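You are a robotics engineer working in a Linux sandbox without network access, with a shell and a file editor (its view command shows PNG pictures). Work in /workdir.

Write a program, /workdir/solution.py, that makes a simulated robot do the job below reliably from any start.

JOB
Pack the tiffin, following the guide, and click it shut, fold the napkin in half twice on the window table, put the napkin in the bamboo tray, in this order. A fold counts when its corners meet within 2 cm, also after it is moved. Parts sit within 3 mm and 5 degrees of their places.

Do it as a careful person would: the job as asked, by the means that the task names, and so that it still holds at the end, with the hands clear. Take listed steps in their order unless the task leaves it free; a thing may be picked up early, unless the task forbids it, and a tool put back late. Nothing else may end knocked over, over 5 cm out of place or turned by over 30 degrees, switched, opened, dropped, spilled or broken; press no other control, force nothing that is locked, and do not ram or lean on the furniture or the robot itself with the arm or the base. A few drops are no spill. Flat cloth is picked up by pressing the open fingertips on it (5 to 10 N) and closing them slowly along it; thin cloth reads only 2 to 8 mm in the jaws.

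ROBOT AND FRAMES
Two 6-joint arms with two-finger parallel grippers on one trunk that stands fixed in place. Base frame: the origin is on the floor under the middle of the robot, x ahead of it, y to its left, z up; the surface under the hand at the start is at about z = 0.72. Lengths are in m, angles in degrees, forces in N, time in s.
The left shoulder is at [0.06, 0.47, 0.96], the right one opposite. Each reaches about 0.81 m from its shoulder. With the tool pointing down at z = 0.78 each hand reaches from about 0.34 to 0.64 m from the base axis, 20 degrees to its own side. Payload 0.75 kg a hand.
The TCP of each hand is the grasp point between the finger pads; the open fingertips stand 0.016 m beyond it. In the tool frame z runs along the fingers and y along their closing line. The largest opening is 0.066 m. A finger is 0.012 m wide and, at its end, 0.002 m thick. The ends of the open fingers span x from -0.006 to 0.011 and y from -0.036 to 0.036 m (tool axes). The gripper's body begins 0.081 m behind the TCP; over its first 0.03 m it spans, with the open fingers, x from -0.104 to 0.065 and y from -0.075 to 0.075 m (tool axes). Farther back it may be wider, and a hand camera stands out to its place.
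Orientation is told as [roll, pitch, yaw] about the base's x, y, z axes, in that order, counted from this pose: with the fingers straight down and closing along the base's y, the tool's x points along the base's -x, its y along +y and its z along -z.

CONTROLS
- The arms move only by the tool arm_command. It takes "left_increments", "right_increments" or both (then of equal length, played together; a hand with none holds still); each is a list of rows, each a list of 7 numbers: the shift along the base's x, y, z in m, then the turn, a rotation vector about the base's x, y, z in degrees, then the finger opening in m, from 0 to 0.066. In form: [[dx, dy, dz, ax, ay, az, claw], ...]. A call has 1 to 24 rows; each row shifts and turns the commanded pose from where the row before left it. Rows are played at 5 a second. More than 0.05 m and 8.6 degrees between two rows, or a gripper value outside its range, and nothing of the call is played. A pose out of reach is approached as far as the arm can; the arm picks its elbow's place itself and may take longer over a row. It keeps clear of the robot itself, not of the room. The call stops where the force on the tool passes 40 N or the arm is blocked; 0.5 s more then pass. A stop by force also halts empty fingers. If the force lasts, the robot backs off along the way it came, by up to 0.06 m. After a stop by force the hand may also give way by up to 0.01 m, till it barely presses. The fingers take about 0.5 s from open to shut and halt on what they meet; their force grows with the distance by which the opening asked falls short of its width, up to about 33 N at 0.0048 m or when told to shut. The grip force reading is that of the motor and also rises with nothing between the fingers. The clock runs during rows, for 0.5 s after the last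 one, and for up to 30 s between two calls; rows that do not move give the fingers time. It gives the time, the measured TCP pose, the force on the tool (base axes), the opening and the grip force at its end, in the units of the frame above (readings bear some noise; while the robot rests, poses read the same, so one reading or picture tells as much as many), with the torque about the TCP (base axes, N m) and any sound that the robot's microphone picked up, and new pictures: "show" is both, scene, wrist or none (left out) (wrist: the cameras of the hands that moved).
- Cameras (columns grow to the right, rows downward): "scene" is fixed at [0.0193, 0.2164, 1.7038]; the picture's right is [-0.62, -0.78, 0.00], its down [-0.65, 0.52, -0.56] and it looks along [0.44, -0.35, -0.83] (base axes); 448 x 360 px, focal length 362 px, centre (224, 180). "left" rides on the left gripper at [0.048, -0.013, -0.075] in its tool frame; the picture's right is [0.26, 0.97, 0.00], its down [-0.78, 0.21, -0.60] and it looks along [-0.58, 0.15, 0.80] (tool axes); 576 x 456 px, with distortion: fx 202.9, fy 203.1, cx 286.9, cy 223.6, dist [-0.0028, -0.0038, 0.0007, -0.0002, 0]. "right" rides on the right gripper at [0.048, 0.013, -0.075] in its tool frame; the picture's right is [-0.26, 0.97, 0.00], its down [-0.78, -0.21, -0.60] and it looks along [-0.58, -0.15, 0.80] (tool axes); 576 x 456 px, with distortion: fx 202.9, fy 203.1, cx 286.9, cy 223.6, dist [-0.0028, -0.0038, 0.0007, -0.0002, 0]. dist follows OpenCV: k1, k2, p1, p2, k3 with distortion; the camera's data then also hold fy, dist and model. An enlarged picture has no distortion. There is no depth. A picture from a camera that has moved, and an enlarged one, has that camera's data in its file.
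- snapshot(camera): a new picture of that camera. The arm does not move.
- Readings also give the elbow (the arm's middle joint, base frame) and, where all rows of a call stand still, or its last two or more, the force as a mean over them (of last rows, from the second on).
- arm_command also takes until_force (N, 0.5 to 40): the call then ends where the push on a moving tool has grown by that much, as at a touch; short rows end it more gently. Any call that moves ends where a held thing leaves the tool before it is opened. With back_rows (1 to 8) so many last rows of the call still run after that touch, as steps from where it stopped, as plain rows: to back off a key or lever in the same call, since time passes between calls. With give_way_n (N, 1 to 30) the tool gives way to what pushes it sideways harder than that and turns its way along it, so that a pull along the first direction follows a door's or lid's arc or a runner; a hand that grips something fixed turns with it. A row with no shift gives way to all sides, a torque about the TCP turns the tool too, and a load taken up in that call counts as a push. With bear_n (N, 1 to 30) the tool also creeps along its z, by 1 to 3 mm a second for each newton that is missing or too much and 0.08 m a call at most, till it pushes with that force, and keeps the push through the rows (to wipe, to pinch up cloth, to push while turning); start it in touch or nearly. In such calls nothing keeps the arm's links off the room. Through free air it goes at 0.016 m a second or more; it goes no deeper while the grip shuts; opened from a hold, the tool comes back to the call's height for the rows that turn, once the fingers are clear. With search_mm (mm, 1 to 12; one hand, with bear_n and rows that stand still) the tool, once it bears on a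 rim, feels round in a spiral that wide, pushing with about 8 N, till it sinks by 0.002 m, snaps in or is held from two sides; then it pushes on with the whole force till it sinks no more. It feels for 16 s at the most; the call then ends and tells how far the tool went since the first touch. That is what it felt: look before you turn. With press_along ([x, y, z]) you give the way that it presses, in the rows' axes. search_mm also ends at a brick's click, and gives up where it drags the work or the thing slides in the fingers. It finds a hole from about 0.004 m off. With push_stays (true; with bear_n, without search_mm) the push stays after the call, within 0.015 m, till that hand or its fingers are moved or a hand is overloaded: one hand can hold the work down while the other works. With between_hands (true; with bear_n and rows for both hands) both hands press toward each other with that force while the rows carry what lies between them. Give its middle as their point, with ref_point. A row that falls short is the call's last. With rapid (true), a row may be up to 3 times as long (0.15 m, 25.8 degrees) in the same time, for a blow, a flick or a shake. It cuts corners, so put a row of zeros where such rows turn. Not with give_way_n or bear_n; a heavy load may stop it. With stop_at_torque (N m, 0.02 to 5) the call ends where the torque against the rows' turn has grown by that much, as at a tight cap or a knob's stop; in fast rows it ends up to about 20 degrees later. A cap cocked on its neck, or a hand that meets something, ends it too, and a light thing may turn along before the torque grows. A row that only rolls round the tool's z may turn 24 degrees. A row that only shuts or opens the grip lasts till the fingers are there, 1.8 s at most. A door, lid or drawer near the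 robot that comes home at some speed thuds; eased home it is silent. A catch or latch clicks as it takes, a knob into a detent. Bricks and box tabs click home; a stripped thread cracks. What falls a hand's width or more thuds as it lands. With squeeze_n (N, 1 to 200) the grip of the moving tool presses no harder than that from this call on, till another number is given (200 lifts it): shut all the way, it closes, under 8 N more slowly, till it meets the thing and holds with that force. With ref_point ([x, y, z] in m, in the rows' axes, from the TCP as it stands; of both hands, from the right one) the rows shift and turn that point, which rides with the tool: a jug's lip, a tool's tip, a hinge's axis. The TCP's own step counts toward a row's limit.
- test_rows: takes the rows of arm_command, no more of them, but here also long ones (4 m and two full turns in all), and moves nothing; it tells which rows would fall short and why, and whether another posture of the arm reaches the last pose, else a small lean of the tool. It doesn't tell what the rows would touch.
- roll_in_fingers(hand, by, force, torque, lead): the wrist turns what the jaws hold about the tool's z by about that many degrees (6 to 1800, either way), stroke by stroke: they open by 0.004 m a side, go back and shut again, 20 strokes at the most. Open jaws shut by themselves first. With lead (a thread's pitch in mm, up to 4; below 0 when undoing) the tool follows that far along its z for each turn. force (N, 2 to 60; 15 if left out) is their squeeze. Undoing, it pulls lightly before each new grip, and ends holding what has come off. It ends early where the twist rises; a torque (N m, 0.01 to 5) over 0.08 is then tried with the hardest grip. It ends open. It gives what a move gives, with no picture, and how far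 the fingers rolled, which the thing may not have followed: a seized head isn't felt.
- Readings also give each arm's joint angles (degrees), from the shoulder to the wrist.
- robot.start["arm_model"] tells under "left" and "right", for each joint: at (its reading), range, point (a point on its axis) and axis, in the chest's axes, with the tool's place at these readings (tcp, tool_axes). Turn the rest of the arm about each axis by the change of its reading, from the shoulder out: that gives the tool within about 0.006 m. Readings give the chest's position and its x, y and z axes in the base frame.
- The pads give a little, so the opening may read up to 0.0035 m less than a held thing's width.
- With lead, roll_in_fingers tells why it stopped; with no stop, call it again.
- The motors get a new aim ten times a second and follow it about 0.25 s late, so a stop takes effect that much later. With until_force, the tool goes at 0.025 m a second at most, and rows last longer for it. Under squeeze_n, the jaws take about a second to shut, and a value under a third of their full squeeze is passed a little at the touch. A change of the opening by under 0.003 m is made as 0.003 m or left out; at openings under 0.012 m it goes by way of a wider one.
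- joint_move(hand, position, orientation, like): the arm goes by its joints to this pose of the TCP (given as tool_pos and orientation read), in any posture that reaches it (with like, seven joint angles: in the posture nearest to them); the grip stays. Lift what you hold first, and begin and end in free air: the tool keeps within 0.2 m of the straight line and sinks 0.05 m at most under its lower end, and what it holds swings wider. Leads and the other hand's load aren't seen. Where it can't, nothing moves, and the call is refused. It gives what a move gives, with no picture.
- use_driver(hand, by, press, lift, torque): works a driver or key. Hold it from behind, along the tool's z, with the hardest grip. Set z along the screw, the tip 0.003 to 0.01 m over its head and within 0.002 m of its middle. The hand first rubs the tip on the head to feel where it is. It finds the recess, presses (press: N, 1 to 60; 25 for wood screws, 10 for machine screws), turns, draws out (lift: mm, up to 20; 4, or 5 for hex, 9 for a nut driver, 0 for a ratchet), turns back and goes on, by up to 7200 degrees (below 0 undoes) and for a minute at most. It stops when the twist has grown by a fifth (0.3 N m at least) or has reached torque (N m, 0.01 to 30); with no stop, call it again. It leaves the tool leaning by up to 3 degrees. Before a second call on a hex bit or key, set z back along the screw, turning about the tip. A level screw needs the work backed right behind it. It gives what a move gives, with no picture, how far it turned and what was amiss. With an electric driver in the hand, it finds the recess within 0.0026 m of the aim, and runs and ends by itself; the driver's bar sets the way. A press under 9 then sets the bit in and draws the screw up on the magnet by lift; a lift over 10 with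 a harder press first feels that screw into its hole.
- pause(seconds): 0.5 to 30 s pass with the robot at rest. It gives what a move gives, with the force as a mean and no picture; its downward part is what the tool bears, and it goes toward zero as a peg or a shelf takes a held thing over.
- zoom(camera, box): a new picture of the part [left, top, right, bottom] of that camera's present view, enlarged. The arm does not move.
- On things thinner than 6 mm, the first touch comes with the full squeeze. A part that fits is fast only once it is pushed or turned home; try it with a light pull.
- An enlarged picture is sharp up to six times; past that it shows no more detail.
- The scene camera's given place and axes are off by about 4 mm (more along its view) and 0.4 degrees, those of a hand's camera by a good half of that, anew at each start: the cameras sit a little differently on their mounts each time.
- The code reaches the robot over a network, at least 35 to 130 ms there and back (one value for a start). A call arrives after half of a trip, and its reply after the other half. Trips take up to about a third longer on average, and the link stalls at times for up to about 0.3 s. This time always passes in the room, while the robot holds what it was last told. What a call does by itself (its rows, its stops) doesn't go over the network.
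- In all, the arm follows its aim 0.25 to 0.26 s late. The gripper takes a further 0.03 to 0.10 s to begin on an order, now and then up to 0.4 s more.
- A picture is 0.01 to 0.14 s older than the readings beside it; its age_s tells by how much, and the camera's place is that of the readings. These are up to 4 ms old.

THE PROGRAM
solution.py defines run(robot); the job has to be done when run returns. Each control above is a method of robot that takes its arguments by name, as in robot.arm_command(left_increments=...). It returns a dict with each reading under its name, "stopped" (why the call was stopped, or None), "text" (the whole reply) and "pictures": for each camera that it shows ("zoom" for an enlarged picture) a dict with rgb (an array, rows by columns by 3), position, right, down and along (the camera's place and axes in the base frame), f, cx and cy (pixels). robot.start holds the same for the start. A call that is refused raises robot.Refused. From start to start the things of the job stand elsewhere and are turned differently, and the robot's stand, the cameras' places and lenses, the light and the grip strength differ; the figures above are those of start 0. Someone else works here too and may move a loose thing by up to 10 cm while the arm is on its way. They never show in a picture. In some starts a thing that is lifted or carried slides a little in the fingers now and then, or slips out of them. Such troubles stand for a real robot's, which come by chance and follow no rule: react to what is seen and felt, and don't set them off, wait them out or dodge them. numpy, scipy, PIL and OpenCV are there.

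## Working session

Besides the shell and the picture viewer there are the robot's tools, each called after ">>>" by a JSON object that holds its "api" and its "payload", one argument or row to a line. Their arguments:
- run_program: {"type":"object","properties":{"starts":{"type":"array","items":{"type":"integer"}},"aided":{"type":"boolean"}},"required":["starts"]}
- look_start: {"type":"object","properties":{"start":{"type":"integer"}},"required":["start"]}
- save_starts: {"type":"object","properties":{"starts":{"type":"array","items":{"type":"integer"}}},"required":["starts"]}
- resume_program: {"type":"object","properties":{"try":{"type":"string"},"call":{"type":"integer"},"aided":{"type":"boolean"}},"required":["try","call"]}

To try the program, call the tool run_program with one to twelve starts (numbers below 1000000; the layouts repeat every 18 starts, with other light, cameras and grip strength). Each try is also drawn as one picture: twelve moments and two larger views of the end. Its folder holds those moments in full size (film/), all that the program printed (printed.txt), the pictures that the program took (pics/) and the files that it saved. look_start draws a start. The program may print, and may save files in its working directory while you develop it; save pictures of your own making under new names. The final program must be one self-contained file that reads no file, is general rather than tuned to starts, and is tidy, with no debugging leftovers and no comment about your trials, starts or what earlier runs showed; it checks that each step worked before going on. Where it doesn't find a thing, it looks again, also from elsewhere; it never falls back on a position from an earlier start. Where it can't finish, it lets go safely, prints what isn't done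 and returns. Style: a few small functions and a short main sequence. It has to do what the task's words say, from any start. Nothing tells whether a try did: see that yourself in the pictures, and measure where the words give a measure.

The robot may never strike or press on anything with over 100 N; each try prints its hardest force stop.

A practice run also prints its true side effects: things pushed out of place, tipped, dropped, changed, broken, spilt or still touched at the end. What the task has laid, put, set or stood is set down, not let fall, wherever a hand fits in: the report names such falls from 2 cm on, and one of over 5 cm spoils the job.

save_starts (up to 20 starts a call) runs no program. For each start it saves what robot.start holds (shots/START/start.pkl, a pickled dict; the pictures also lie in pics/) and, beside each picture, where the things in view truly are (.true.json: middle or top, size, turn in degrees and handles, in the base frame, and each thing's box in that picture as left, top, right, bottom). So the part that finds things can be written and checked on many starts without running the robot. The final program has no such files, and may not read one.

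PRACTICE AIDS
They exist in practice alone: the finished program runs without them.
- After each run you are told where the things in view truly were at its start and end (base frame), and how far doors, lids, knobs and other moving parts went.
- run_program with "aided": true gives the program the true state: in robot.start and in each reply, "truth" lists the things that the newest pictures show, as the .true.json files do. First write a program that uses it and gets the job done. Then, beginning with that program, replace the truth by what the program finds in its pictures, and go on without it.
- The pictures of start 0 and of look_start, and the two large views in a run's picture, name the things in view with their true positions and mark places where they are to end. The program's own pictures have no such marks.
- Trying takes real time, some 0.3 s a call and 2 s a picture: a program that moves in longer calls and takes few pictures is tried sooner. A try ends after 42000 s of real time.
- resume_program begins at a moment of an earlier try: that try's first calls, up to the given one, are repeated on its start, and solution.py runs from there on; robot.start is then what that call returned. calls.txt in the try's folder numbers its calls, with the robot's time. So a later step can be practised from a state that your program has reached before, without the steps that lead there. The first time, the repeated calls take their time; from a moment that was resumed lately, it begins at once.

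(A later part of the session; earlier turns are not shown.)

```bash
cd /workdir && cat src/50_things.py src/55_survey.py
```

```text
# ---------------------------------------------------------------- things

def ring(radius, z=0.0, count=72):
    angles = np.linspace(0, 2 * np.pi, count, endpoint=False)
    return np.c_[radius * np.cos(angles), radius * np.sin(angles), np.full(count, z)]


TIN_RADIUS, LADDOO_RADIUS, TRAY_HALF = 0.056, 0.0185, 0.095
FLOOR, NESTING = 0.003, 0.005                  # a tin's floor over its foot; how deep it sits in the one below
ROTI = np.vstack([ring(0.012, end, 36)[:, [2, 0, 1]] * [1, 1, 0.85] for end in (-0.033, 0.033)])
LADDOO = np.vstack([ring(LADDOO_RADIUS * np.cos(a), LADDOO_RADIUS * np.sin(a), 40) for a in np.linspace(-1.1, 1.5, 20)])
TRAY = ring(0.01, 0, 30) + np.sign(ring(0.01, 0, 30).round(9)) * (TRAY_HALF - 0.01)
WALL, SPOT = ring(TIN_RADIUS, -0.018), ring(0.005, 0, 6)

# body: points whose hull is the outline; height: of their origin over the foot; top: over the origin;
# core and radius: the plan, as half the sides of a rectangle and a margin round it;
# skin: points that show its colour; hue: red less green, and green less blue, as shares of the light.
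Shape = namedtuple("Shape", "count body height top core radius skin hue")
SHAPES = {
    "tray": Shape(1, TRAY, 0.020, 0, (0.085, 0.085), 0.01, ring(0.05, -0.016, 12), (0.06, 0.12)),
    "yellow tin": Shape(1, ring(TIN_RADIUS), 0.046, 0, (0, 0), TIN_RADIUS, WALL, (0.11, 0.18)),
    "red tin": Shape(1, ring(TIN_RADIUS), 0.046, 0, (0, 0), TIN_RADIUS, WALL, (0.34, 0)),
    "green tin": Shape(1, ring(TIN_RADIUS), 0.052, 0, (0, 0), TIN_RADIUS, WALL, (-0.21, 0.1)),
    "lid": Shape(1, ring(TIN_RADIUS), 0.009, 0.022, (0, 0), TIN_RADIUS, ring(0.035, 0.002, 12), (0.01, 0.01)),
    "roti": Shape(3, ROTI, 0.010, 0.010, (0.029, 0.007), 0.004, SPOT, (0.03, 0.08)),
    "laddoo": Shape(4, LADDOO, 0.0168, 0.014, (0, 0), LADDOO_RADIUS, SPOT, (0.12, 0.19)),
}
RESTING = np.array([0.02, 0.02, 0.0007, 0.002, 0.002, 0.5])      # how far a first guess may be off


class Thing:
    def __init__(self, kind, pos, yaw=0.0):
        self.kind, self.pos, self.rot = kind, np.array(pos, float), turn(yaw * UP)
        self.shape, self.body, self.support = SHAPES[kind], SHAPES[kind].body, 0.0
        self.small = self.shape.count > 1

    @property
    def yaw(self):
        return bearing(self.rot[:, 0])

    def distance(self, points):
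        """How far points lie outside it, or outside the column below it."""
        local = (points - self.pos) @ turn(self.yaw * UP)
        beside = np.linalg.norm(np.maximum(np.abs(local[..., :2]) - self.shape.core, 0), axis=-1) - self.shape.radius
        above = local[..., 2] - self.shape.top
        return np.where((beside > 0) & (above > 0), np.hypot(beside, above), np.maximum(beside, above))

    def points(self):
        return self.pos + self.body @ self.rot.T

    def outline(self, view, count=60):
        """Points spread evenly along its outline in a view: in its own axes, as pixels, their normals."""
        pixels = view.project(self.points())
        hull = cv2.convexHull(np.float32(pixels), returnPoints=False)[:, 0]
        hull = np.r_[hull, hull[0]]
        length = np.r_[0, np.cumsum(np.linalg.norm(np.diff(pixels[hull], axis=0), axis=1))]
        marks = (np.arange(count) + 0.5) / count * length[-1]
        own = np.transpose([np.interp(marks, length, axis) for axis in self.body[hull].T])
        pixels = view.project(self.pos + own @ self.rot.T)
        return own, pixels, normals(pixels, view.project(self.pos))

    def marks(self, view, reach):
        """Its outline's points with a clear edge in reach; and how many are in sight at all."""
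        own, pixels, outward = self.outline(view)
        seen = sample(view.free, pixels) > 0.5
        found, clear = find_edges(view.layers, pixels, outward, reach, 0.12)
        clear &= seen & (sample(view.free, found) > 0.5)
        return own[clear], found[clear], outward[clear], seen.sum()

    def fit(self, views, spread=RESTING, axes=np.eye(3), reach=0.006):
        """Move it onto the edges in these views; support tells what share of its outline they bear out."""
        pos, rot, x = self.pos, self.rot, np.zeros(6)

        def misses(x):
            self.pos, self.rot = pos + axes @ x[:3], turn(axes @ x[3:]) @ rot
            return np.concatenate([((view.project(self.pos + own @ self.rot.T) - found) * outward).sum(1)
                                   for view, (own, found, outward, _) in zip(views, marks)])

        def misfit(x):
            miss = misses(x)
            return np.r_[miss / np.sqrt(1 + (miss / softness) ** 2), 0.7 * x / spread]

        scales = [view.f / np.linalg.norm(view.pos - pos) for view in views]
        for share in (1, 0.6, 0.3, 0.15, 0.15):
            marks = [self.marks(view, max(2.5, share * reach * scale)) for view, scale in zip(views, scales)]
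            softness = max(0.8, share * reach * np.mean(scales) / 2)
            x = least_squares(misfit, x, x_scale=spread, max_nfev=8).x
        self.support = (np.abs(misses(x)) < 1.0).sum() / max(25, sum(mark[3] for mark in marks))
        return self

    def stain(self, views):
        """How far its colour in these views is from that of its kind."""
        colours, skin = [], self.pos + self.shape.skin
        for view in views:
            pixels, seen = view.project(skin), True
            if self.shape.skin is WALL:
                seen = (unit(view.pos - skin) * unit(WALL * [1, 1, 0])).sum(1) > 0.3
            colours.append(sample(view.rgb, pixels)[seen & (sample(view.free, pixels) > 0.5)])
        colours = np.vstack(colours)
        hues = -np.diff(colours) / (colours.sum(1, keepdims=True) + 20)
        return np.linalg.norm(np.median(hues, 0) - self.shape.hue) if len(hues) > 4 else 0.08


def edge_field(views, plan, levels):
    """The edges that views show on a plan, as complex numbers: their strength, and twice their bearing."""
    total, weights = 0, 0.1
    for view in views:
        layers, seen = plan.lay(view, view.layers, levels)
        slope = (np.gradient(layers, axis=0) + 1j * np.gradient(layers, axis=1))
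        steep = (view.pos[2] - levels) ** 2 / ((view.pos[2] - levels) ** 2 + ((plan.xy - view.pos[:2]) ** 2).sum(2))
        weight = cv2.erode(seen, disc(2)) * steep ** 2
        total, weights = total + weight * (slope ** 2).sum(2) / ((np.abs(slope) ** 2).sum(2) + 0.04 ** 2), weights + weight
    return total / weights


def candidates(kind, views, plan, floor, most):
    """Things of a kind at the places and turns where the views' edges suit its plan best."""
    shape, scores = SHAPES[kind], []
    field = edge_field(views, plan, floor + shape.height)
    yaws = np.radians({"roti": np.arange(0, 180, 10), "tray": np.arange(-45, 45, 3)}.get(kind, [0]))
    for yaw in yaws:
        local = plan.stencil(np.hypot(*shape.core) + shape.radius + 0.004, yaw)
        along, across = (np.sign(axis) * np.maximum(np.abs(axis) - half, 0) for axis, half in zip(local, shape.core))
        band = np.abs(np.hypot(along, across) - shape.radius) < 0.0017
        twice = 2 * (np.arctan2(across, along) + yaw)
        scores.append(mean_under(field.real, band * np.cos(twice)) + mean_under(field.imag, band * np.sin(twice)))
    score, turns = np.max(scores, 0), np.argmax(scores, 0)
    peaks = np.argwhere((score == cv2.dilate(score, disc(5))) & (score > 0.15))
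    peaks = sorted(map(tuple, peaks), key=lambda peak: -score[peak])[:most]
    return [Thing(kind, at(plan.xy[peak], floor[peak] + shape.height), yaws[turns[peak]]) for peak in peaks]


class Bench:
    """The board and the things on and round it, as last seen; of the stack, only its top and what lies in that."""
    HOLLOW = ("tray", "red tin", "green tin")

    def __init__(self, arm, board):
        self.arm, self.board, self.things, self.hold = arm, board, [], None

    def all(self, kind):
        return [thing for thing in self.things if thing.kind == kind]

    def contents(self, tin):
        return [thing for thing in self.things if thing.small and not tin.small and gap(thing.pos, tin.pos) < 0.05]

    def floor(self, xy, small=False):
        """The height on which a thing would stand at these points; a small one may lie in the tray or a tin."""
        local = (xy - self.board[:2]) @ turn(self.board[2] * UP)[:2, :2]
        level = np.where((np.abs(local) < BOARD_HALF).all(-1), BOARD_Z, TABLE_Z)
        for thing in self.things:
            if small and thing.kind in self.HOLLOW:
                inside = thing.distance(np.concatenate([xy, 0 * xy[..., :1]], -1)) < -0.012
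                level = np.maximum(level, inside * (thing.pos[2] - thing.shape.height + FLOOR))
        return level

    def overlap(self, thing, other):
        if thing.small and other.kind in self.HOLLOW:
            return False
        return other.distance(at(thing.pos, 0)) < min(thing.shape.radius + thing.shape.core[1], TIN_RADIUS) - 0.008

    def search(self, kind, views, centre, half, others, level=None):
        """The things of a kind that these views show near a point, apart from the others; the surest first."""
        plan, shape, found, kept = Plan(centre[:2], half, 0.002), SHAPES[kind], [], []
        floor = self.floor(plan.xy, shape.count > 1) if level is None else np.full(plan.xy.shape[:2], level)
        for thing in candidates(kind, views, plan, floor, 6 + 6 * shape.count):
            if thing.stain(views) < 0.13:
                near = [view for view in views if gap(view.pos, thing.pos) < 1.7 * (view.pos[2] - thing.pos[2])]
                found.append((thing.fit(near or views).support - 3 * max(0, thing.stain(views) - 0.04), thing))
        DEBUG("search", kind, found)
        for merit, thing in sorted(found, key=lambda entry: -entry[0]):
            if merit > (0.45 if thing.small else 0.2) and not any(self.overlap(thing, other) for other in others + kept):
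                kept.append(thing)
        return kept

    def seek(self, thing, views, half):
        """The likeliest sighting of a thing near where it was, or None."""
        others = [other for other in self.things if gap(other.pos, thing.pos) > (0 if thing.small else 0.05)]
        foot = thing.pos[2] - thing.shape.height
        found = self.search(thing.kind, views, thing.pos, half, others, foot if foot > BOARD_Z + 0.02 and not thing.small else None)
        return found[0] if found else None

    def update(self, thing, sighting):
        for food in self.contents(thing):
            food.pos = food.pos + at(sighting.pos - thing.pos, 0)
        thing.pos, thing.rot, thing.support = sighting.pos, turn(sighting.yaw * UP), sighting.support

    def confirm(self, thing, view):
        """Find a thing again in a close view, where it was or near there; tell whether it is seen."""
        guesses = [thing.pos]
        if thing.small and thing.pos[2] < BOARD_Z + 0.03:
            levels = set(self.floor(thing.pos[:2] + ring(0.02, 0, 8)[:, :2], True))
            guesses = [view.ground(view.project(thing.pos), level + thing.shape.height) for level in levels]
        sightings = [Thing(thing.kind, pos, thing.yaw).fit([view], reach=reach) for pos in guesses for reach in (0.003, 0.008)]
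        if max(sighting.support for sighting in sightings) < 0.65:
            sightings += filter(None, [self.seek(thing, [view], 0.14)])
        best = max(sightings, key=lambda sighting: sighting.support)
        DEBUG("confirm", thing, best)
        if best.support > 0.4:
            self.update(thing, best)
        return best.support > 0.4

# Per view: its place from the board's middle, its height, the hand's turn and lean in degrees, the opening.
BOARD_VIEWS = [(0.02, 0.17, 0.98, 0, -15, 0.066), (0.02, -0.12, 0.98, 0, -15, 0.04), (-0.03, -0.12, 0.93, -70, 0, 0.066),
               (-0.03, -0.02, 0.93, -100, 0, 0.04), (-0.05, 0.05, 0.93, 80, 0, 0.066), (0.02, 0.2, 0.92, 20, 0, 0.04)]
MORE_VIEWS = [(0.08, 0.3, 0.94, 30, 10, 0.066), (0.0, 0.3, 0.94, -40, 0, 0.066), (0.1, 0.05, 0.94, 0, 0, 0.066),
              (-0.08, 0.05, 0.94, 0, 0, 0.066), (0.03, -0.25, 0.94, -20, 0, 0.066)]


def survey_board(arm, board, places=BOARD_VIEWS):
    views = []
    for x, y, z, yaw, lean, arm.opening in places:
        rot = hand_pose(*np.radians([yaw, lean, yaw]))
        arm.move(*arm.reaching(at(board[:2] + [x, y], z) + rot @ TIP, rot))
        views.append(look(arm))
    return views


def take_stock(arm):
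    """Find the board, calibrate the arm on it, and find all things there; give also the views."""
    board = find_board(View(arm.robot.snapshot(camera="scene")["pictures"]["scene"]))
    views = survey_board(arm, board)
    bench = Bench(arm, calibrate(views, board)[0])
    for places in ([], MORE_VIEWS):
        more, bench.things = survey_board(arm, bench.board, places), []
        for kind, shape in SHAPES.items():
            bench.things += bench.search(kind, views + more, bench.board[:2] + [0.02, 0.05], (0.29, 0.45), bench.things)[:shape.count]
        missing = [kind for kind, shape in SHAPES.items() if len(bench.all(kind)) < shape.count]
        if not missing:
            return bench, views
    raise Trouble(f"not all is to be found: {', '.join(missing)}")
```

```bash
cd /workdir && cat src/60_tiffin.py
```

```text
# ---------------------------------------------------------------- handling

# wall: how far from its middle a thing is pinched; level: the fingertips' height over its origin;
# widths: what the jaws read on it; squeeze: the force to hold it with; lean: the best lean of the hand;
# play: how far it may sit from where it was taken, in tool axes (three shifts and three turns).
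Grip = namedtuple("Grip", "wall level openings widths squeeze lean play")
TIN_GRIP = Grip(0.055, -0.024, (0.024, 0.014), (0.001, 0.008), 200, 0, (0.01, 0.01, 0.002, 0.02, 0.02, 0.02))
GRIPS = {
    "red tin": TIN_GRIP, "green tin": TIN_GRIP,
    "lid": Grip(0, 0.009, (0.045,), (0.014, 0.030), 200, 0, (0.01, 0.001, 0.002, 0.01, 0.03, 0.01)),
    "roti": Grip(0, -0.003, (0.038, 0.028), (0.014, 0.027), 8, 0, (0.01, 0.0001, 0.002, 0.002, 0.05, 0.003)),
    "laddoo": Grip(0, -0.003, (0.054, 0.044), (0.028, 0.040), 8, 0.2, (0.01, 0.0001, 0.002, 0.01, 0.01, 0.01)),
}
MOST_TILT = 0.25                               # from this tilt a laddoo still rocks back onto its foot


def hand_points(opening):
    """Points on the fingers, the gripper's body and the cameras in tool axes, and the room that each needs."""
    fingers = [(0.004 + x * (0.006 + 0.3 * up), side * (opening / 2 + y * (0.002 + 0.3 * up)), 0.016 - up)
               for up in np.arange(0, 0.08, 0.006) for x in (-1, 0, 1) for y in (0, 1) for side in (-1, 1)]
    body = [(x, y, z) for x in np.linspace(-0.104, 0.065, 9) for y in np.linspace(-0.075, 0.075, 7) for z in (-0.081, -0.11)]
    body += [(x, y, z) for x, z in ((0.075, -0.065), (0.035, -0.06), (-0.16, -0.13)) for y in (-0.02, 0.01, 0.04)]
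    return np.array(fingers + body), np.r_[np.zeros(len(fingers)), np.full(len(body), 0.005)]


def room(bench, thing, pose, opening):
    """The least gap between the hand at a pose and all but this thing."""
    points, needs = hand_points(opening)
    points = pose[0] + points @ pose[1].T
    gaps = [other.distance(points) for other in bench.things if other is not thing and gap(other.pos, pose[0]) < 0.3]
    local, own = [(p - at(bench.board, TABLE_Z)) @ turn(bench.board[2] * UP) for p in (points, thing.pos)]
    foot = max(0.195, own[0] + 0.03)                                  # the guide leans back behind the board
    gaps += [0.87 * (foot + 0.55 * local[:, 2] - local[:, 0]), np.where(needs > 0, local[:, 2], 1)]
    return (np.min(gaps, 0) - needs).min()


def feasible(bench, thing, pose, opening):
    """Whether the hand can come to a pose along its fingers, touching nothing but with their very tips."""
    way = [(pose[0] - back * pose[1][:, 2], pose[1]) for back in (0, 0.02, 0.05, 0.09)]
    return (all(room(bench, thing, step, opening) > least for step, least in zip(way, (-0.004, 0, 0, 0)))
            and all(bench.arm.posture(*step, 0.035) is not None for step in way))


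def inner_pose(food, point, yaw, tin):
    """The hand's orientation at a point in a tin: it leans clear of the wall."""
    outward, share = bearing(point - tin.pos), min(1.0, gap(point, tin.pos) / 0.022)
    if food.kind == "roti":
        return hand_pose(wrap(yaw, np.pi), 0.09 * share, outward)
    return hand_pose(outward, GRIPS[food.kind].lean * share, outward)


def plan_grasp(bench, thing, goal=None):
    """The best pose and opening to take a thing, or None; with a goal, such that it can stand level there."""
    arm, grip, plans = bench.arm, GRIPS[thing.kind], []
    for tin in bench.things:
        if tin.kind.endswith("tin") and thing in bench.contents(tin):
            return *tip_pose(thing.pos + grip.level * UP, inner_pose(thing, thing.pos, thing.yaw, tin)), grip.openings[-1]
    yaws = thing.yaw + np.arange(0, 2 * np.pi, np.pi if thing.kind == "roti" else np.pi / 10)
    for yaw, wall, lean in product(yaws, {grip.wall, -grip.wall}, np.arange(0, 0.9 if goal is None else 0.45, 0.105)):
        tip = thing.pos + wall * heading(yaw + np.pi / 2) + grip.level * UP
        for side in (0,) if not lean else np.arange(8) * np.pi / 4 if thing.kind == "laddoo" else (0, np.pi):
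            pose, tilt = tip_pose(tip, hand_pose(yaw, lean, yaw + side)), gap(lean * heading(side), (grip.lean, 0))
            twist = abs(wrap(yaw - bearing(tip - arm.shoulder))) + 0.5 * abs(wrap(yaw - bearing(-arm.rot[:, 0])))
            if goal is None or tilt < MOST_TILT:
                plans += [(min(room(bench, thing, pose, opening), 0.006) + 0.15 * opening - 0.012 * tilt - 0.0006 * twist, pose, opening)
                          for opening in grip.openings]
    for _, (pos, rot), opening in sorted(plans, key=lambda plan: -plan[0]):
        arrives = goal is None or thing.small or arm.posture(pos + goal - thing.pos + 0.03 * UP, rot, 0.06) is not None
        if arrives and feasible(bench, thing, (pos, rot), opening):
            return pos, rot, opening
    return None


def travel(bench, pos, rot):
    """Go up, across above everything, and down to a pose."""
    arm, height = bench.arm, max(thing.pos[2] + thing.shape.top for thing in bench.things) + 0.055
    if gap(arm.pos, pos) > 0.04 or np.linalg.norm(turn_between(arm.rot, rot)) > 0.3:
        if arm.tip[2] < height - 0.015:
            arm.move(*arm.reaching(at(arm.tip, height), arm.rot))
        arm.move(*arm.reaching(at(pos + rot @ TIP, max(height, (pos + rot @ TIP)[2])), rot))
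    arm.move(pos, rot, within=0.002)


def look_down(bench, point, height, turned=0.0):
    """A view from the hand's camera, set right above a point."""
    arm, yaw = bench.arm, bearing(point - bench.arm.shoulder) + turned
    spot = arm.shoulder + limited(at(point + 0.035 * heading(yaw) - arm.shoulder, 0), 0.62)
    arm.opening = OPEN
    travel(bench, *arm.reaching(at(spot, height), hand_pose(yaw)))
    return look(arm)


def recover(bench, thing):
    """Look for a thing from above: round where it was, and then all over the board."""
    height = max(other.pos[2] + other.shape.top for other in bench.things) + 0.1
    views = [look_down(bench, thing.pos, height, turned) for turned in (0, 1.2)]
    sighting = bench.seek(thing, views, 0.2)
    if not sighting:
        sighting = bench.seek(thing, views + survey_board(bench.arm, bench.board), 0.5)
    if not sighting:
        raise Trouble(f"the {thing.kind} is not to be found")
    bench.update(thing, sighting)


def inspect(bench, tin, *foods):
    """Look straight down on a tin, and see where it and these things in it are."""
    view = look_down(bench, tin.pos, tin.pos[2] + 0.055)
    for thing in (tin, *foods):
        if not bench.confirm(thing, view):
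            recover(bench, thing)
    DEBUG("inspect", (tin, *foods))


class Hold:
    """A thing in the fingers, and where it sits in them."""

    def __init__(self, arm, thing):
        self.arm, self.thing, self.grip = arm, thing, GRIPS[thing.kind]
        self.pos, self.rot = (thing.pos - arm.pos) @ arm.rot, arm.rot.T @ thing.rot
        self.pos[1], self.upright = np.sign(self.pos[1]) * self.grip.wall, arm.rot

    def firm(self):
        return self.grip.widths[0] < self.arm.width < self.grip.widths[1]

    def check(self):
        if not self.firm():
            raise Mishap(f"the {self.thing.kind} is not in the fingers")

    def measure(self):
        """Look where it sits now; give the view, with the thing blotted out."""
        self.check()
        view = look(self.arm)
        seen = Thing(self.thing.kind, view.from_tool(self.pos))
        seen.rot = view.tool @ self.rot
        if seen.fit([view], np.array(self.grip.play), view.tool).support > 0.25:
            self.pos = (seen.pos - view.tcp) @ view.tool
        DEBUG("held", self, seen)
        view.hide(np.vstack([seen.points(), seen.points() - (not seen.small) * seen.shape.height * UP]), 4)
        return view

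    def pose(self, goal, rot):
        """The hand's pose, turned so, that brings the thing's foot to where it stands at goal."""
        return goal - rot @ self.pos + self.thing.shape.height * (rot @ self.rot @ UP - UP) * [1, 1, 0], rot


def take(bench, thing, pos, rot, opening):
    """Go to a thing, see that it is still there, and lift it; tell whether it was."""
    arm, grip = bench.arm, GRIPS[thing.kind]
    arm.opening = opening
    for rise in (0.05, 0.0):
        planned, yaw = thing.pos, thing.yaw
        travel(bench, pos - (rise + thing.shape.top - grip.level + 0.012) * rot[:, 2], rot)
        if not bench.confirm(thing, look(arm)):
            recover(bench, thing)
            return False
        spin = (thing.kind == "roti") * wrap(thing.yaw - yaw, np.pi)
        if gap(thing.pos, planned) > 0.008 or abs(spin) > 0.15:
            return False
        pos, rot = thing.pos + turn(spin * UP) @ (pos - planned), turn(spin * UP) @ rot
    arm.move(pos - 0.012 * rot[:, 2], rot, step=0.012, within=0.0015)
    arm.move(pos, rot, step=0.006, within=0.0012)
    arm.grip(0.0, squeeze_n=grip.squeeze)
    bench.hold = Hold(arm, thing)
    DEBUG("gripped", bench.hold, pos)
    arm.move(pos - 0.04 * rot[:, 2], rot, step=0.012)
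    bench.hold.check()
    return True


def set_down(bench, goal, rot, clear, drop=-0.002):
    """Lower the held thing from so far above its goal, open the fingers a little, and draw them out."""
    arm, hold = bench.arm, bench.hold
    pos, rot = hold.pose(goal, rot)
    arm.move(pos + clear * UP, rot, step=0.012, within=0.001)
    arm.move(pos + max(drop, 0.003) * UP, rot, step=0.005, within=0.0008)
    if drop < 0.003:
        arm.move(pos + drop * UP, rot, step=0.003)
    hold.check()
    DEBUG("down", hold, pos)
    bench.hold, hold.thing.pos, hold.thing.rot = None, goal, turn(bearing(rot @ hold.rot[:, 0]) * UP)
    arm.grip(arm.width + (0.005 if hold.thing.small else 0.012), 2)
    DEBUG("open", hold, pos)
    arm.follow([(pos + drop * UP - rise * rot[:, 2], rot) for rise in (0.003, 0.006, 0.01, 0.015, 0.022, 0.032, 0.045, 0.06)])


def free_spots(bench, thing):
    """Places on the board in easy reach, the roomiest first."""
    grid = on_board(bench.board, np.array([(x, y, BOARD_Z) for x in np.arange(-0.1, 0.11, 0.02) for y in np.arange(-0.24, 0.25, 0.02)]))
    spots = np.array([spot for spot in grid if 0.33 < gap(spot, bench.arm.shoulder) < 0.52])
    others = [other for other in bench.things if other is not thing and other not in bench.contents(thing)]
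    return spots[np.argsort(-np.min([other.distance(spots) for other in others], 0))], others


def put_aside(bench):
    """Set the held thing down on a free part of the board, level as it was."""
    hold, shoulder = bench.hold, bench.arm.shoulder
    for spot in free_spots(bench, hold.thing)[0]:
        goal = spot + hold.thing.shape.height * UP
        rot = turn(hold.thing.small * wrap(bearing(goal - shoulder) - bearing(hold.thing.pos - shoulder)) * UP) @ hold.upright
        if feasible(bench, hold.thing, hold.pose(goal, rot), bench.arm.width + 0.012):
            travel(bench, *hold.pose(goal + 0.03 * UP, rot))
            return set_down(bench, goal, rot, 0.012)
    raise Trouble(f"there is no room to put down the {hold.thing.kind}")


def drag_stack(bench, tin):
    """Pinch the top tin's rim and draw the stack to a freer part of the board."""
    arm, (spots, others) = bench.arm, free_spots(bench, tin)
    for spot in spots:
        way = at(tin.pos, BOARD_Z) + np.linspace(0.1, 1, 10)[:, None] * at(spot - tin.pos, 0)
        if 0.04 < gap(spot, tin.pos) < 0.14 and min(other.distance(way).min() for other in others) > TIN_RADIUS:
            break
    else:
        raise Trouble("there is no room to move the tiffin to")
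    shift, arm.opening = at(spot - tin.pos, 0), 0.024
    pos, rot = tip_pose(tin.pos + 0.055 * unit(shift) - 0.012 * UP, hand_pose(wrap(bearing(shift) + np.pi / 2, np.pi)))
    travel(bench, pos + 0.025 * UP, rot)
    arm.move(pos, rot, step=0.008, within=0.002)
    arm.grip(0.0, squeeze_n=200)
    arm.move(pos + shift, rot, step=0.005)
    arm.grip(0.024, 2)
    arm.move(arm.pos + 0.05 * UP, step=0.01)
    bench.update(tin, Thing(tin.kind, tin.pos + shift))
    inspect(bench, tin)


def fetch(bench, thing, goal, stack):
    """Get a thing into the fingers; where it is hard to get at, first move it or the stack."""
    for _ in range(6):
        if bench.hold:
            return bench.hold
        if plan := plan_grasp(bench, thing, goal):
            take(bench, thing, *plan)
        elif plan := plan_grasp(bench, thing):
            if take(bench, thing, *plan):
                put_aside(bench)
        elif stack.kind != "yellow tin" and gap(stack.pos, thing.pos) < 0.25:
            drag_stack(bench, stack)
        else:
            break
    raise Trouble(f"the {thing.kind} cannot be taken")


def regain(bench):
    """After a mishap: go up, and if the held thing has got away, look for it."""
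    arm, hold = bench.arm, bench.hold
    arm.grip(arm.opening, 2)
    below = arm.pos + arm.rot @ hold.pos if hold else None
    arm.move(*arm.reaching(arm.tip - 0.04 * arm.rot[:, 2], arm.rot))
    if hold and not hold.firm():
        bench.hold, thing = None, hold.thing
        thing.pos = at(below, BOARD_Z + thing.shape.height)
        recover(bench, thing)


def persist(step, bench, thing, *place):
    """Repeat a step till it is seen to have worked."""
    for _ in range(6):
        try:
            if step(bench, thing, *place):
                return
        except Mishap as mishap:
            print(f"{thing.kind}: {mishap}; trying again")
            regain(bench)
    raise Trouble(f"the {thing.kind} is not in its place")


# ---------------------------------------------------------------- the tiffin

# Per piece: its place in the tin, in the board's axes, and how high over the floor the fingers let it go.
ROTI_SLOTS = [(0, 0.024, 0.001), (0, -0.024, 0.001), (0, 0, 0.008)]
LADDOO_SLOTS = [(0.0195, 0.0195, 0.003), (0.0195, -0.0195, 0.003), (-0.0195, -0.0195, 0.003), (-0.0195, 0.0195, 0.003)]


def seat(tier, base):
    """Where a tin or the lid sits on the tin below it."""
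    return base.pos + (tier.shape.height - NESTING) * UP


def press_home(bench, tier):
    """Press on the middle of a tin's floor, or on the lid's knob; tell whether it is heard to catch."""
    arm, outward = bench.arm, unit(at(tier.pos - bench.arm.shoulder, 0))
    level = tier.pos[2] + (tier.shape.top if tier.kind == "lid" else FLOOR - tier.shape.height)
    down = -UP - 0.25 * outward                 # the soft arm would slide outward under a push straight down
    arm.opening = 0.008
    pos, rot = arm.reaching(at(tier.pos, level), hand_pose(bearing(outward)))
    travel(bench, pos + 0.006 * UP, rot)
    for force in (8, 16, 23, 30):
        reply = play({arm: [[0] * 6 + [arm.opening]] * 7}, bear_n=force, press_along=list(unit(down)))
        DEBUG("press", force, pos)
        if "heard: snap" in reply["text"]:
            break
    for _ in range(6):
        if arm.pos[2] < pos[2] + 0.02:
            play({arm: [[*(-0.008 * down), 0, 0, 0, arm.opening]] * 4})
    return "heard: snap" in reply["text"]


def stack(bench, tier, base):
    """Set a tin or the lid on the top tin and press it home."""
    hold = fetch(bench, tier, seat(tier, base), base)
    aside = hold.upright @ [0.045, -0.1 if hold.pos[1] > 0 else 0.1, 0]
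    pos, rot = hold.pose(seat(tier, base) - at(aside, -0.03), hold.upright)
    travel(bench, *bench.arm.reaching(pos + rot @ TIP, rot))
    if not bench.confirm(base, hold.measure()):
        put_aside(bench)
        recover(bench, base)
        return False
    bench.arm.move(*hold.pose(seat(tier, base) + 0.03 * UP, rot))
    hold.measure()
    set_down(bench, seat(tier, base), rot, 0.012)
    inspect(bench, tier)
    if gap(tier.pos, base.pos) > 0.006 or not press_home(bench, tier):
        return False
    bench.things = [thing for thing in bench.things if thing is tier or gap(thing.pos, tier.pos) > 0.05]
    return True


def pack(bench, food, tin, slot):
    """Lay a roti or a laddoo at its place in a tin."""
    offset, yaw = turn(bench.board[2] * UP) @ at(slot, food.shape.height + FLOOR - tin.shape.height), bench.board[2]
    hold = fetch(bench, food, tin.pos + offset, tin)
    rot, planned = inner_pose(food, tin.pos + offset, yaw, tin), tin.pos
    travel(bench, *hold.pose(at(tin.pos + offset, tin.pos[2] + food.shape.height + 0.012), rot))
    if not bench.confirm(tin, hold.measure()):
        put_aside(bench)
        recover(bench, tin)
    if not bench.hold or gap(tin.pos, planned) > 0.008:
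        return False
    set_down(bench, tin.pos + offset, rot, food.shape.height + food.shape.top, slot[2])
    inspect(bench, tin, food)
    return gap(food.pos, tin.pos + offset) < 0.01


def pack_tiffin(bench):
    """Follow the guide: the red tin, three rotis, the green tin, four laddoos, the lid."""
    (yellow,), (red,), (green,), (lid,) = map(bench.all, ("yellow tin", "red tin", "green tin", "lid"))
    inspect(bench, yellow)
    for tin, base, kind, slots in ((red, yellow, "roti", ROTI_SLOTS), (green, red, "laddoo", LADDOO_SLOTS)):
        persist(stack, bench, tin, base)
        for food, slot in zip(sorted(bench.all(kind), key=lambda food: gap(food.pos, bench.arm.shoulder)), slots):
            persist(pack, bench, food, tin, slot)
    persist(stack, bench, lid, green)
```

```bash
cd /workdir && cat src/70_napkin.py; cat t_common.py t_tif.py t22.py dry.py
```

```text
# ---------------------------------------------------------------- the napkin

NAPKIN = 0.26
PINCH, RIDGE, INSET, SLACK = 0.04, 0.018, 0.03, 0.002
PRESS = dict(bear_n=9, press_along=[0, 0, -1])


class Cloth:
    """Where some views show the napkin, on a plan round a point."""

    def __init__(self, views, centre, half=0.16, z=TABLE_Z + 0.002):
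        self.plan = Plan(centre[:2], half, 0.001)
        votes = sum(self.vote(view, z) for view in views)
        mask = cv2.morphologyEx(np.uint8(votes > 0), cv2.MORPH_OPEN, disc(2))
        self.mask = cv2.morphologyEx(mask, cv2.MORPH_CLOSE, disc(4)) > 0
        self.points = self.plan.xy[self.mask]
        rim = self.mask & (cv2.dilate(np.uint8((votes < 0) & ~self.mask), disc(1)) > 0)
        slope = np.stack(np.gradient(cv2.GaussianBlur(np.float32(self.mask), (0, 0), 3)), -1)
        self.rim, self.outward = self.plan.xy[rim], -unit(slope[rim] + 1e-9)

    def vote(self, view, z):
        """Above 0 for cloth (red checks, and what is not as yellow as wood beside them), below 0 for none."""
        rgb, seen = self.plan.lay(view, view.rgb, z)
        red, green, blue = np.moveaxis(rgb, 2, 0)
        total = rgb.sum(2) + 20
        seen = (seen > 0.5) & (total > 0.3 * np.percentile(total, 95))
        yellow = (green - blue) / total
        checks = cv2.erode(np.uint8(seen & ((red - 2 * green + blue) / total > 0.1)), disc(2))
        if checks.sum() < 50:
            return -1.0 * seen
        near = cv2.dilate(checks, disc(26)) > 0
        pale = np.median(yellow[seen & (cv2.morphologyEx(checks, cv2.MORPH_CLOSE, disc(14)) > 0)])
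        wood = np.float32(seen & (yellow > pale + 0.025))
        around = cv2.blur(yellow * wood, (61, 61)) / (cv2.blur(wood, (61, 61)) + 1e-6)
        cloth = near & (yellow < pale + np.maximum(0.025, 0.5 * (around - pale)))
        return seen * np.where(cloth | (checks > 0), 1.0, -0.9)

    def corner(self, guess, u, v, within=0.05):
        """The corner near a guess whose edges run inward along u and v; or None."""
        axes = np.array([u[:2], v[:2]])
        local = (self.points - guess[:2]) @ axes.T
        local = local[np.abs(local).max(1) < within]
        if len(local) < 300:
            return None
        rim, spot = (self.rim - guess[:2]) @ axes.T, local[local.sum(1).argmin()]
        for reach in (0.03, 0.012):
            for k in (0, 1):
                along = rim[:, 1 - k] - spot[1 - k]
                on = (self.outward @ axes[k] < -0.8) & (np.abs(rim[:, k] - spot[k]) < reach) & (along > -0.01) & (along < 0.04)
                if on.sum() < 8:
                    return None
                nearest = np.argsort(along[on])[:22]
                spot[k] = np.median(rim[on, k][nearest])
        return at(guess[:2] + spot @ axes, TABLE_Z)

    def edge(self, point, inward, within=0.03):
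        """Where the outermost layer begins, on a finger's way inward through a point."""
        offset = self.points - point[:2]
        along, across = offset @ inward[:2], offset @ np.cross(UP, inward)[:2]
        along = along[(np.abs(across) < 0.008) & (np.abs(along) < within)]
        return point + inward * np.percentile(along, 1) if len(along) > 50 else point

    def box(self):
        """The middle, the two sides and the turn (within 45 degrees) of the rectangle round it."""
        middle, sides, degrees = cv2.minAreaRect(np.float32(self.points))
        quarters = round(degrees / 90)
        return at(middle, TABLE_Z), np.array(sides[::-1] if quarters % 2 else sides), np.radians(degrees - 90 * quarters)


def survey(arm, guess):
    """The napkin's middle, its two sides and its turn, from two views of one hand."""
    arm.opening = OPEN
    for _ in range(3):
        views, side = [], np.sign(arm.shoulder[1])
        for yaw in (0.0, -side * np.pi / 2):
            spot = arm.shoulder + limited(at(guess - 0.03 * heading(yaw) - arm.shoulder, 0), 0.56)
            arm.move(*arm.reaching(at(spot, TABLE_Z + 0.22), hand_pose(yaw)))
            views.append(look(arm))
        box = Cloth(views, guess, 0.33).box()
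        DEBUG("survey", box)
        if gap(box[0], guess) < 0.08:
            break
        guess = box[0]
    return box


def slide_napkin(arm, middle, shift):
    """Press the open fingertips on the napkin and draw it along the table."""
    arm.opening = OPEN
    pos, rot = arm.reaching(middle + 0.08 * unit(shift) + 0.012 * UP, hand_pose(wrap(bearing(shift), np.pi)))
    arm.move(pos + 0.06 * UP, rot)
    arm.move(pos, rot, within=0.004)
    count = int(np.linalg.norm(shift) / 0.008) + 1
    play({arm: [[0] * 6 + [OPEN]] * 8 + [[*shift / count, 0, 0, 0, OPEN]] * count}, bear_n=6, press_along=[0, 0, -1])
    DEBUG("slid")
    settle({arm: (arm.pos + 0.08 * UP, arm.rot)}, 0.01)


def levelling(arm):
    """The row that turns a hand about its fingertips till both stand equally high."""
    line = arm.rot[:, 1]
    spin = np.cross(line, at(line, 0))
    return [*np.cross(arm.rot @ TIP, spin), *np.degrees(spin), arm.opening]


def press_on(poses):
    """Set the open fingertips on the cloth at these poses, both pressing alike."""
    creep = {arm: 0.004 * unit(at(pos - arm.shoulder, 0)) for arm, (pos, _) in poses.items()}
    for height in (0.035, 0.014):
        settle({arm: (pos - creep[arm] + height * UP, rot) for arm, (pos, rot) in poses.items()}, height / 8)
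    play({arm: [[*-creep[arm] / 9, 0, 0, 0, arm.opening]] * 9 for arm in poses}, **PRESS)
    play({arm: [levelling(arm)] + [[0] * 6 + [arm.opening]] * 2 for arm in poses}, **PRESS)
    DEBUG("pressed", poses)


def stroke(arms, widths):
    """Move the pressed fingertips through these openings."""
    play({arm: [[0] * 6 + [width] for width in widths] for arm in arms}, **PRESS)
    for arm in arms:
        arm.opening = widths[-1]


def pinch_layer(poses):
    """Pinch up a single layer."""
    press_on(poses)
    stroke(poses, [*np.linspace(0.036, 0.012, 7), 0, 0, 0])
    for _ in range(3):
        halted = [arm for arm in poses if arm.width > 0.004]
        if halted:
            stroke(halted, (0.026, 0.026, 0, 0, 0))
    DEBUG("shut", poses)


def pinch_layers(arm, pose, rise=0.006):
    """Push several layers up into a ridge, ease off the table, and take the ridge by its faces."""
    press_on({arm: pose})
    level = arm.pos[2]
    stroke([arm], [*np.linspace(arm.opening, RIDGE, 11)[1:], RIDGE])
    play({arm: [[0, 0, 0.012, 0, 0, 0, RIDGE]]})
    for _ in range(16):
        if arm.pos[2] > level + rise - 0.0015:
            break
        play({arm: [[0, 0, 0.003, 0, 0, 0, RIDGE]]})
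    DEBUG("closed", arm.pos[2] - level)
    arm.grip(0.0, 2)
    DEBUG("shut", [arm])


def carry(holds, ahead, places, step=0.02):
    """Take what the hands hold through places, each a point for its middle and a turn; give the last poses.

    holds gives each hand's fingertips and orientation for the middle at the origin and no turn. A hand
    that has to lean for its reach does so about the held crease, which lies across the bearing `ahead`.
    """
    ways = {arm: [] for arm in holds}
    for point, spin in places:
        for arm, (tip, rot) in holds.items():
            tip, toward = point + turn(spin * UP) @ tip, ahead + spin
            toward += np.pi * (heading(toward) @ (tip - arm.shoulder) < 0)
            ways[arm].append(arm.reaching(tip, turn(spin * UP) @ rot, toward))
    sweep(ways, step)
    return {arm: way[-1] for arm, way in ways.items()}


def drape(holds, ahead, end, toward, run, length=0.108, loop=0.02):
    """Lift pinched cloth till it hangs, brush it along toward a bearing, lay it flat up to `end` and let go."""
    start, spin = at(np.mean([arm.tip for arm in holds], 0), TABLE_Z), wrap(toward - ahead)
    begin, high = end - run * heading(toward), (length + 0.035) * UP

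    def along(*places):
        return [(end + way * heading(toward) + height * UP, spin) for way, height in places]

    settle(carry(holds, ahead, [(start + 0.03 * UP, 0)]), 0.003)
    DEBUG("lifted", holds)
    carry(holds, ahead, [(start + (begin - start) * k + high, spin * k) for k in (0, 0.25, 0.5, 0.75, 1, 1, 1)])
    DEBUG("hang", toward)
    slope = along((0.02 - run, length - 0.003), (-0.1, length - 0.022), (-0.03, 0.028), (0, 0.014))
    settle(carry(holds, ahead, slope, 0.012), 0.004)
    DEBUG("down", toward)
    for arm in holds:
        arm.opening = 0.02
    play({arm: [[0] * 6 + [w] for w in (0.012, 0.02)] for arm in holds})
    carry(holds, ahead, along((loop, 0.035), (loop + 0.005, 0.1)), 0.01)
    DEBUG("left", toward)


def edge_middle(cloth, guess, inward, length=NAPKIN):
    """The middle of a whole side of the napkin, between its two corners."""
    along = np.cross(UP, inward)
    corners = [cloth.corner(guess + sign * along * length / 2, inward, -sign * along) for sign in (1, -1)]
    if any(corner is None for corner in corners):
        raise Trouble("a corner of the napkin is not in sight")
    return cloth.edge(np.mean(corners, 0), inward)


def first_fold(left, right, box, end):
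    """Pinch both ends of the middle line, let the halves hang together, and draw them toward the robot."""
    (middle, sides, angle), inward = box, {left: box[2] - np.pi / 2, right: box[2] + np.pi / 2}
    rots = {arm: hand_pose(yaw, 0.21, yaw) for arm, yaw in inward.items()}
    spots = {arm: middle - heading(yaw) * sides[1] / 2 for arm, yaw in inward.items()}
    left.opening = right.opening = PINCH
    for height in (0.2, 0.11):
        settle({arm: arm.reaching(spots[arm] + height * UP, rots[arm], yaw) for arm, yaw in inward.items()}, height / 8)
    spots = {arm: edge_middle(Cloth([look(arm)], spots[arm], 0.2), spots[arm], heading(yaw)) + INSET * heading(yaw)
             for arm, yaw in inward.items()}
    poses = {arm: arm.reaching(spots[arm], rots[arm], yaw) for arm, yaw in inward.items()}
    pinch_layer(poses)
    half = unit(at(left.tip - right.tip, 0)) * (gap(*spots.values()) - SLACK) / 2
    drape({left: (half, poses[left][1]), right: (-half, poses[right][1])}, bearing(half) + np.pi / 2, end, np.radians(188), 0.17)


def second_fold(arm, box, end):
    """Pinch the doubled napkin near the middle of its open side, let its ends hang together, and draw them out flat."""
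    middle, sides, angle = box
    arm.opening, inward = WIDE, -heading(angle)
    guess = middle - inward * sides[0] / 2
    arm.move(*arm.reaching(guess + 0.01 * inward + 0.13 * UP, hand_pose(angle), angle))
    spot = edge_middle(Cloth([look(arm)], guess, 0.2), guess, inward) + DEPTH * inward
    DEBUG("aim", spot, box[0])
    pose = arm.reaching(spot, hand_pose(angle), angle)
    pinch_layers(arm, pose)
    drape({arm: (np.zeros(3), pose[1])}, angle + np.pi / 2, end, np.pi / 2, 0.15, loop=0.025)

import pickle, os
np.set_printoptions(suppress=True,precision=3,linewidth=200)
NAME={'laddoo sweet':'laddoo','roti roll':'roti','red tiffin tin':'red tin','green tiffin tin':'green tin','yellow rice tin':'yellow tin','tiffin lid':'lid','bamboo tray':'tray'}
D=np.radians
class Dev:
    def __init__(s,robot,state=None):
        s.robot=robot; s.T=[]; s.log=[]
        if hasattr(robot,'arm_command'):
            inner=robot.arm_command
            def logged(**o):
                r=inner(**o); odd=[l for l in r['text'].split('\n') if l.strip() and not l.startswith(('left_','right_','chest','t:','heard: snap','left joints allow','right joints allow','stops so far'))]
                if odd: print('  !! t=%.1f'%r['t'],[l[:110] for l in odd])
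                return r
            robot.arm_command=logged
        if state:
            st=pickle.load(open(state,'rb')); now=robot.start; robot.start=dict(now,arm_model=st['model']); s.T=st['T']; s.board=st['board']
        s.R,s.L=Arm(robot,'right'),Arm(robot,'left'); s.note(robot.start)
        if state: s.R.offsets,s.R.mount=st['R']; s.L.offsets,s.L.mount=st['L']; s.R.opening=st.get('opening',OPEN)
    def note(s,r):
        new=r.get('truth',[]); s.T=[o for o in s.T if o['name'] not in [n['name'] for n in new]]+new
    def look(s,arm=None,tag=''):
        arm=arm or s.R; r=s.robot.snapshot(camera=arm.side); s.note(r); s.log.append(dict(tag=tag,side=arm.side,q=arm.q.copy(),width=arm.width,pic=r['pictures'][arm.side],truth=r.get('truth'))); return View(r['pictures'][arm.side],arm)
    def scene(s,P=None,half=0.1):
        if P is None: r=s.robot.snapshot(camera='scene')
        else:
            s.sv=v=View(s.robot.snapshot(camera='scene')['pictures']['scene']) if not hasattr(s,'sv') else s.sv; u=v.project(np.array(P)); h=half*v.f/np.linalg.norm(v.pos-P)
            r=s.robot.zoom(camera='scene',box=[max(0,u[0]-h*1.25),max(0,u[1]-h),min(448,u[0]+h*1.25),min(360,u[1]+h)])
        s.note(r); return r
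    def true(s,name): return [o for o in s.T if name in (NAME.get(o['name']),o['name']) and o['name']!='tray']
    def show(s,name): print('   truth',name,[(o['centre'],o.get('yaw'),o.get('tilt')) for o in s.true(name)])
    def thing(s,o):
        tb=s.true('blue board')[0]; k=NAME[o['name']]
        p=on_board(s.board,(at(o['centre'],0)-at(tb['centre'],0))@turn(D(tb['yaw']+90)*UP)); p[2]=o['foot_top_z'][0]+SHAPES[k].height
        return Thing(k,p,D(o['yaw']+90))
    def calib(s):
        R=s.R; b=find_board(View(s.robot.start['pictures']['scene'])); V=[]
        for dx,dy,z,yaw,lean,w in [(0.02,0.17,0.98,0,-15,.066),(0.02,-0.12,0.98,0,-15,.04),(-0.03,-0.12,0.92,-70,0,.066),(-0.03,-0.02,0.92,-100,0,.04),(-0.05,0.05,0.92,80,0,.066),(0.02,0.2,0.9,20,0,.04)]:
            R.opening=w; R.move(at(b[:2]+[dx,dy],z),hand_pose(D(yaw),D(lean),D(yaw))); V.append(s.look(tag='survey'))
        s.board,n,e=calibrate(V,b); s.V=V; print('calib',n,round(e,2))
    def st(s,tag='',arm=None):
        A=arm or s.R; r=A.reply; print(tag,'pos',(A.pos*1e3).round(1),'tilt',np.degrees(A.rot[:2,2]).round(1),'F',A.force,'w',A.width,'gf',r[A.side+'_grip_force'],r['stopped'],[l for l in r['text'].split('\n') if not l.startswith(('left','right','chest','t:'))])
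    def save(s):
        pickle.dump(dict(model=s.robot.start['arm_model'],T=s.T,board=s.board if hasattr(s,'board') else None,R=(s.R.offsets,s.R.mount),L=(s.L.offsets,s.L.mount),log=s.log,opening=s.R.opening),open('state.pkl','wb'))
def corners(d):
    return np.array(d.true('napkin')[0]['own_corners'])
def nap(d,tag=''):
    if not d.true('napkin'): return
    o=d.true('napkin')[0]; print('   nap',tag,(np.array(o['own_corners'])*1e3).round().astype(int).tolist(),o['top_z'],o['lies_open'])
def calibL(d):
    L,R=d.L,d.R; V=list(d.V)
    for x,y,z,yaw in [(0.36,0.0,0.9,-90),(0.36,0.04,0.92,40)]:
        R.move(*R.reaching(np.array([x,y,z]),hand_pose(D(yaw)))); V.append(d.look(R,tag='right'))
    R.move(np.array([.3,-.42,.95]),hand_pose(0))
    for x,y,z,yaw,lean,w in [(0.36,0.02,0.96,-90,0,.066),(0.45,0.06,0.9,-120,0,.04),(0.33,-0.06,0.92,-50,15,.066),(0.33,0.08,0.95,0,0,.04),(0.38,0.12,0.86,70,0,.066)]:
        L.opening=w; L.move(np.array([x,y,z]),hand_pose(D(yaw),D(lean),D(yaw))); V.append(d.look(L,tag='left'))
    d.board,n,e=calibrate(V,d.board); print('calibL',n,round(e,2))
def mine(d,p):
    tb=d.true('blue board')[0]; p=np.array(p,float)
    return on_board(d.board,(p-at(tb['centre'],0))@turn(D(tb['yaw']+90)*UP))

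def P(x,y,z): return np.array([x,y,z],float)
X,Y=P(1,0,0),P(0,1,0)
def shot(d,tag,pic=True):
    if pic: d.scene(P(.38,-.05,.75),.25)
    nap(d,tag); print('     L',(d.L.tip*1e3).round(),d.L.width,'R',(d.R.tip*1e3).round(),d.R.width,d.L.reply['stopped'] or d.R.reply['stopped'] or '')
def hook(d):
    def look(arm):
        v=d.look(arm); nap(d); return v
    globals()['look']=look
DRY=bool(os.environ.get('DRY'))
mm=lambda v,k=0:(np.array(v)*1e3).round(k).astype(float if k else int).tolist()
def nearest(d,t): return min(d.true(t.kind),key=lambda o:np.linalg.norm(d.thing(o).pos-t.pos))
def report(d,kinds=('red tin','roti','green tin','laddoo','lid')):
    y=np.array(d.true('yellow tin')[0]['centre']); Rm=turn(D(d.true('blue board')[0]['yaw']+90)*UP); out=[]
    for k in kinds:
        for o in d.true(k):
            e=(np.array(o['centre'])-y)@Rm
            if np.hypot(*e[:2])<.05: out.append('%s%s'%(k[:2],mm(e[:2] if k in('roti','laddoo') else e))+('y%d'%np.degrees(wrap(D(o['yaw']+90)-d.board[2],np.pi)) if k=='roti' else '')+('t%d'%o['tilt'] if o['tilt'] else ''))
    return ('Y%s '%mm(y[:2])+' '.join(out)).replace(', ',',')
def tif_hooks(d,verbose=False):
    R=d.R; p=lambda *a:print(*[str(k).replace(', ',',') for k in a],end=' ')
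    def dbg(tag,*a):
        if DRY: return
        if tag=='gripped': p(a[0].thing.kind,'y%d l%d'%(np.degrees(bearing(-R.rot[:,0])),np.degrees(np.arccos(-R.rot[2,2]))),'t=%.0f'%R.reply['t'])
        if tag=='held': h=a[0]; p('held',mm(h.pos-TIP),'%.1f'%a[1].support,'t%d'%nearest(d,a[1])['tilt'])
        if tag=='confirm' and (a[1].support<.55 or gap(a[0].pos,a[1].pos)>.006): p('<%s %.2f moved %d>'%(a[0].kind,a[1].support,1e3*gap(a[0].pos,a[1].pos)))
        if tag=='down': p('dn',mm(R.pos-a[1]))
        if tag=='press' and 'heard' in R.reply['text']: p('snap',a[0])
        if tag=='inspect':
            t=a[0]; print('seen',*[mm(((k.pos-t[0].pos)@turn(d.board[2]*UP))[:2]) for k in t[1:]],report(d,[t[-1].kind]))
    globals().update(DEBUG=dbg,nap=lambda *a:None); hook(d)
def stock(d):
    if DRY:
        tb=d.true('blue board')[0]; d.board=np.r_[tb['centre'][:2],D(tb['yaw']+90)]; Thing.fit=lambda s,*a,**k:s; Hold.firm=lambda s:True; Bench.confirm=lambda *a:True
        B=Bench(d.R,d.board); B.things=[d.thing(o) for o in d.T if o['name'] in NAME]; inner=press_home; globals()['press_home']=lambda *a:inner(*a) or True
        for t in B.things: t.pos[2]=max(t.pos[2],TABLE_Z+t.shape.height)
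        inner2=take
        def tk(B,t,p,r,w): print('[%s %d w%d y%d l%d]'%(t.kind[:2],1e3*room(B,t,(p,r),w),w*1e3,np.degrees(bearing(-r[:,0])),np.degrees(np.arccos(min(1,-r[2,2])))),end=' '); return inner2(B,t,p,r,w)
        globals()['take']=tk
        if os.environ.get('MOVE'): B.all('yellow tin')[0].pos[:2]+=eval(os.environ['MOVE'])
        return B
    B,d.V=take_stock(d.R); d.board=B.board
    for e in d.log: e['tag']='survey'
    print('stock err',mm(max(gap(t.pos,d.thing(nearest(d,t)).pos) for t in B.things))); return B
def run(robot):
    d=Dev(robot); tif_hooks(d)
    try:
        d.L.move(P(.3,.3,.95)); B=stock(d); pack_tiffin(B); d.R.move(P(.3,-.45,.98),hand_pose(0))
        if not DRY: d.scene(P(.52,-.46,.8),.12); print('END',report(d))
    except Trouble as e: print('TROUBLE',e)
    finally: d.save()
"""kinematic dry run: python3 dry.py start [state.pkl]  (runs solution.py against a perfect arm, blank pictures)"""
import sys,pickle,copy,numpy as np,runpy,os,json
from scipy.spatial.transform import Rotation as Rot
G=runpy.run_path('solution.py'); Arm=G['Arm']
class Robot:
    Refused=Exception
    def __init__(s,start,state=None):
        s.start=pickle.load(open(f'/workdir/shots/{start%18}/start.pkl','rb')); s.t=0; s.calls=0
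        s.start['truth']=json.load(open(f'/workdir/shots/{start%18}/pics/000_scene.true.json'))['things']
        if state:
            st=pickle.load(open(state,'rb')); s.start['arm_model']=st['model']; s.start.pop('truth')
        s.A={k:Arm(s,k) for k in('left','right')}
        if state:
            for e in st['log']: s.A[e['side']].q=e['q']
        s.cmd={k:a.forward(a.q)[:2] for k,a in s.A.items()}; s.w={k:.066 for k in s.A}; s.start.update(s.reply())
    def reply(s):
        r=dict(stopped=None,text='',t=s.t,pictures=dict(s.start['pictures']))
        for k,a in s.A.items():
            p,R,_=a.forward(a.q); q=np.zeros(7); q[a.JOINTS]=np.degrees(a.q)
            r.update({k+'_tool_pos':p,k+'_orientation':Rot.from_matrix(R@G['DOWN_POSE']).as_euler('xyz',degrees=True),k+'_joint angles':q,k+'_width':max(s.w[k],.002),k+'_ft_force':[0,0,0],k+'_ft_torque':[0,0,0],k+'_grip_force':0})
        return r
    def arm_command(s,**o):
        s.calls+=1; n=0
        for k,a in s.A.items():
            rows=o.get(k+'_increments',[]); assert len(rows)<=24; n=max(n,len(rows))
            for row in rows:
                assert np.linalg.norm(row[:3])<=.05 and np.linalg.norm(row[3:6])<=8.6 and 0<=row[6]<=.066,row
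                p,R=s.cmd[k]; s.cmd[k]=(p+row[:3],Rot.from_rotvec(row[3:6],degrees=True).as_matrix()@R); s.w[k]=row[6]
                q=a.inverse(*s.cmd[k],a.q)
                if q is not None: a.q=a.q+np.sign(q-a.q)*np.maximum(np.abs(q-a.q)-a.FRICTION,0)
        s.t+=n*.2+.6; return s.reply()
    def snapshot(s,camera): return s.reply()
    def zoom(s,camera,box): return s.reply()
r=Robot(int(sys.argv[1]),sys.argv[2] if len(sys.argv)>2 else None); os.makedirs('/tmp/dry',exist_ok=True); os.chdir('/tmp/dry')
G['run'](r); print('dry ok',r.t,r.calls)
```

```bash
cd /workdir && cat t_common.py t_tif.py t22.py > t.py; ./build.sh t.py; DRY=1 python3 dry.py 9; DRY=1 python3 dry.py 15
```

```text
[re 50 w24 y0 l0] [ro 39 w38 y94 l0] [ro 8 w38 y80 l0] [ro 11 w38 y89 l0] [gr 27 w24 y-18 l0] [la 13 w54 y18 l12] [la 12 w54 y-1 l12] [la 22 w54 y18 l12] [la 9 w54 y29 l48] laddoo: the right arm cannot reach [ 0.378 -0.669  0.932]; trying again
[li 8 w45 y-90 l0] dry ok 318.2000000000005 228
[re 29 w24 y0 l0] [ro 6 w38 y89 l0] [ro 13 w38 y-6 l0] [ro 11 w38 y89 l0] [gr 28 w24 y-18 l0] [la 9 w54 y18 l6] [la 13 w54 y31 l12] [la 36 w54 y17 l12] [la 20 w54 y34 l30] laddoo: the right arm cannot reach [ 0.381 -0.678  0.756]; trying again
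[li 14 w45 y0 l0] dry ok 364.20000000000016 239
```

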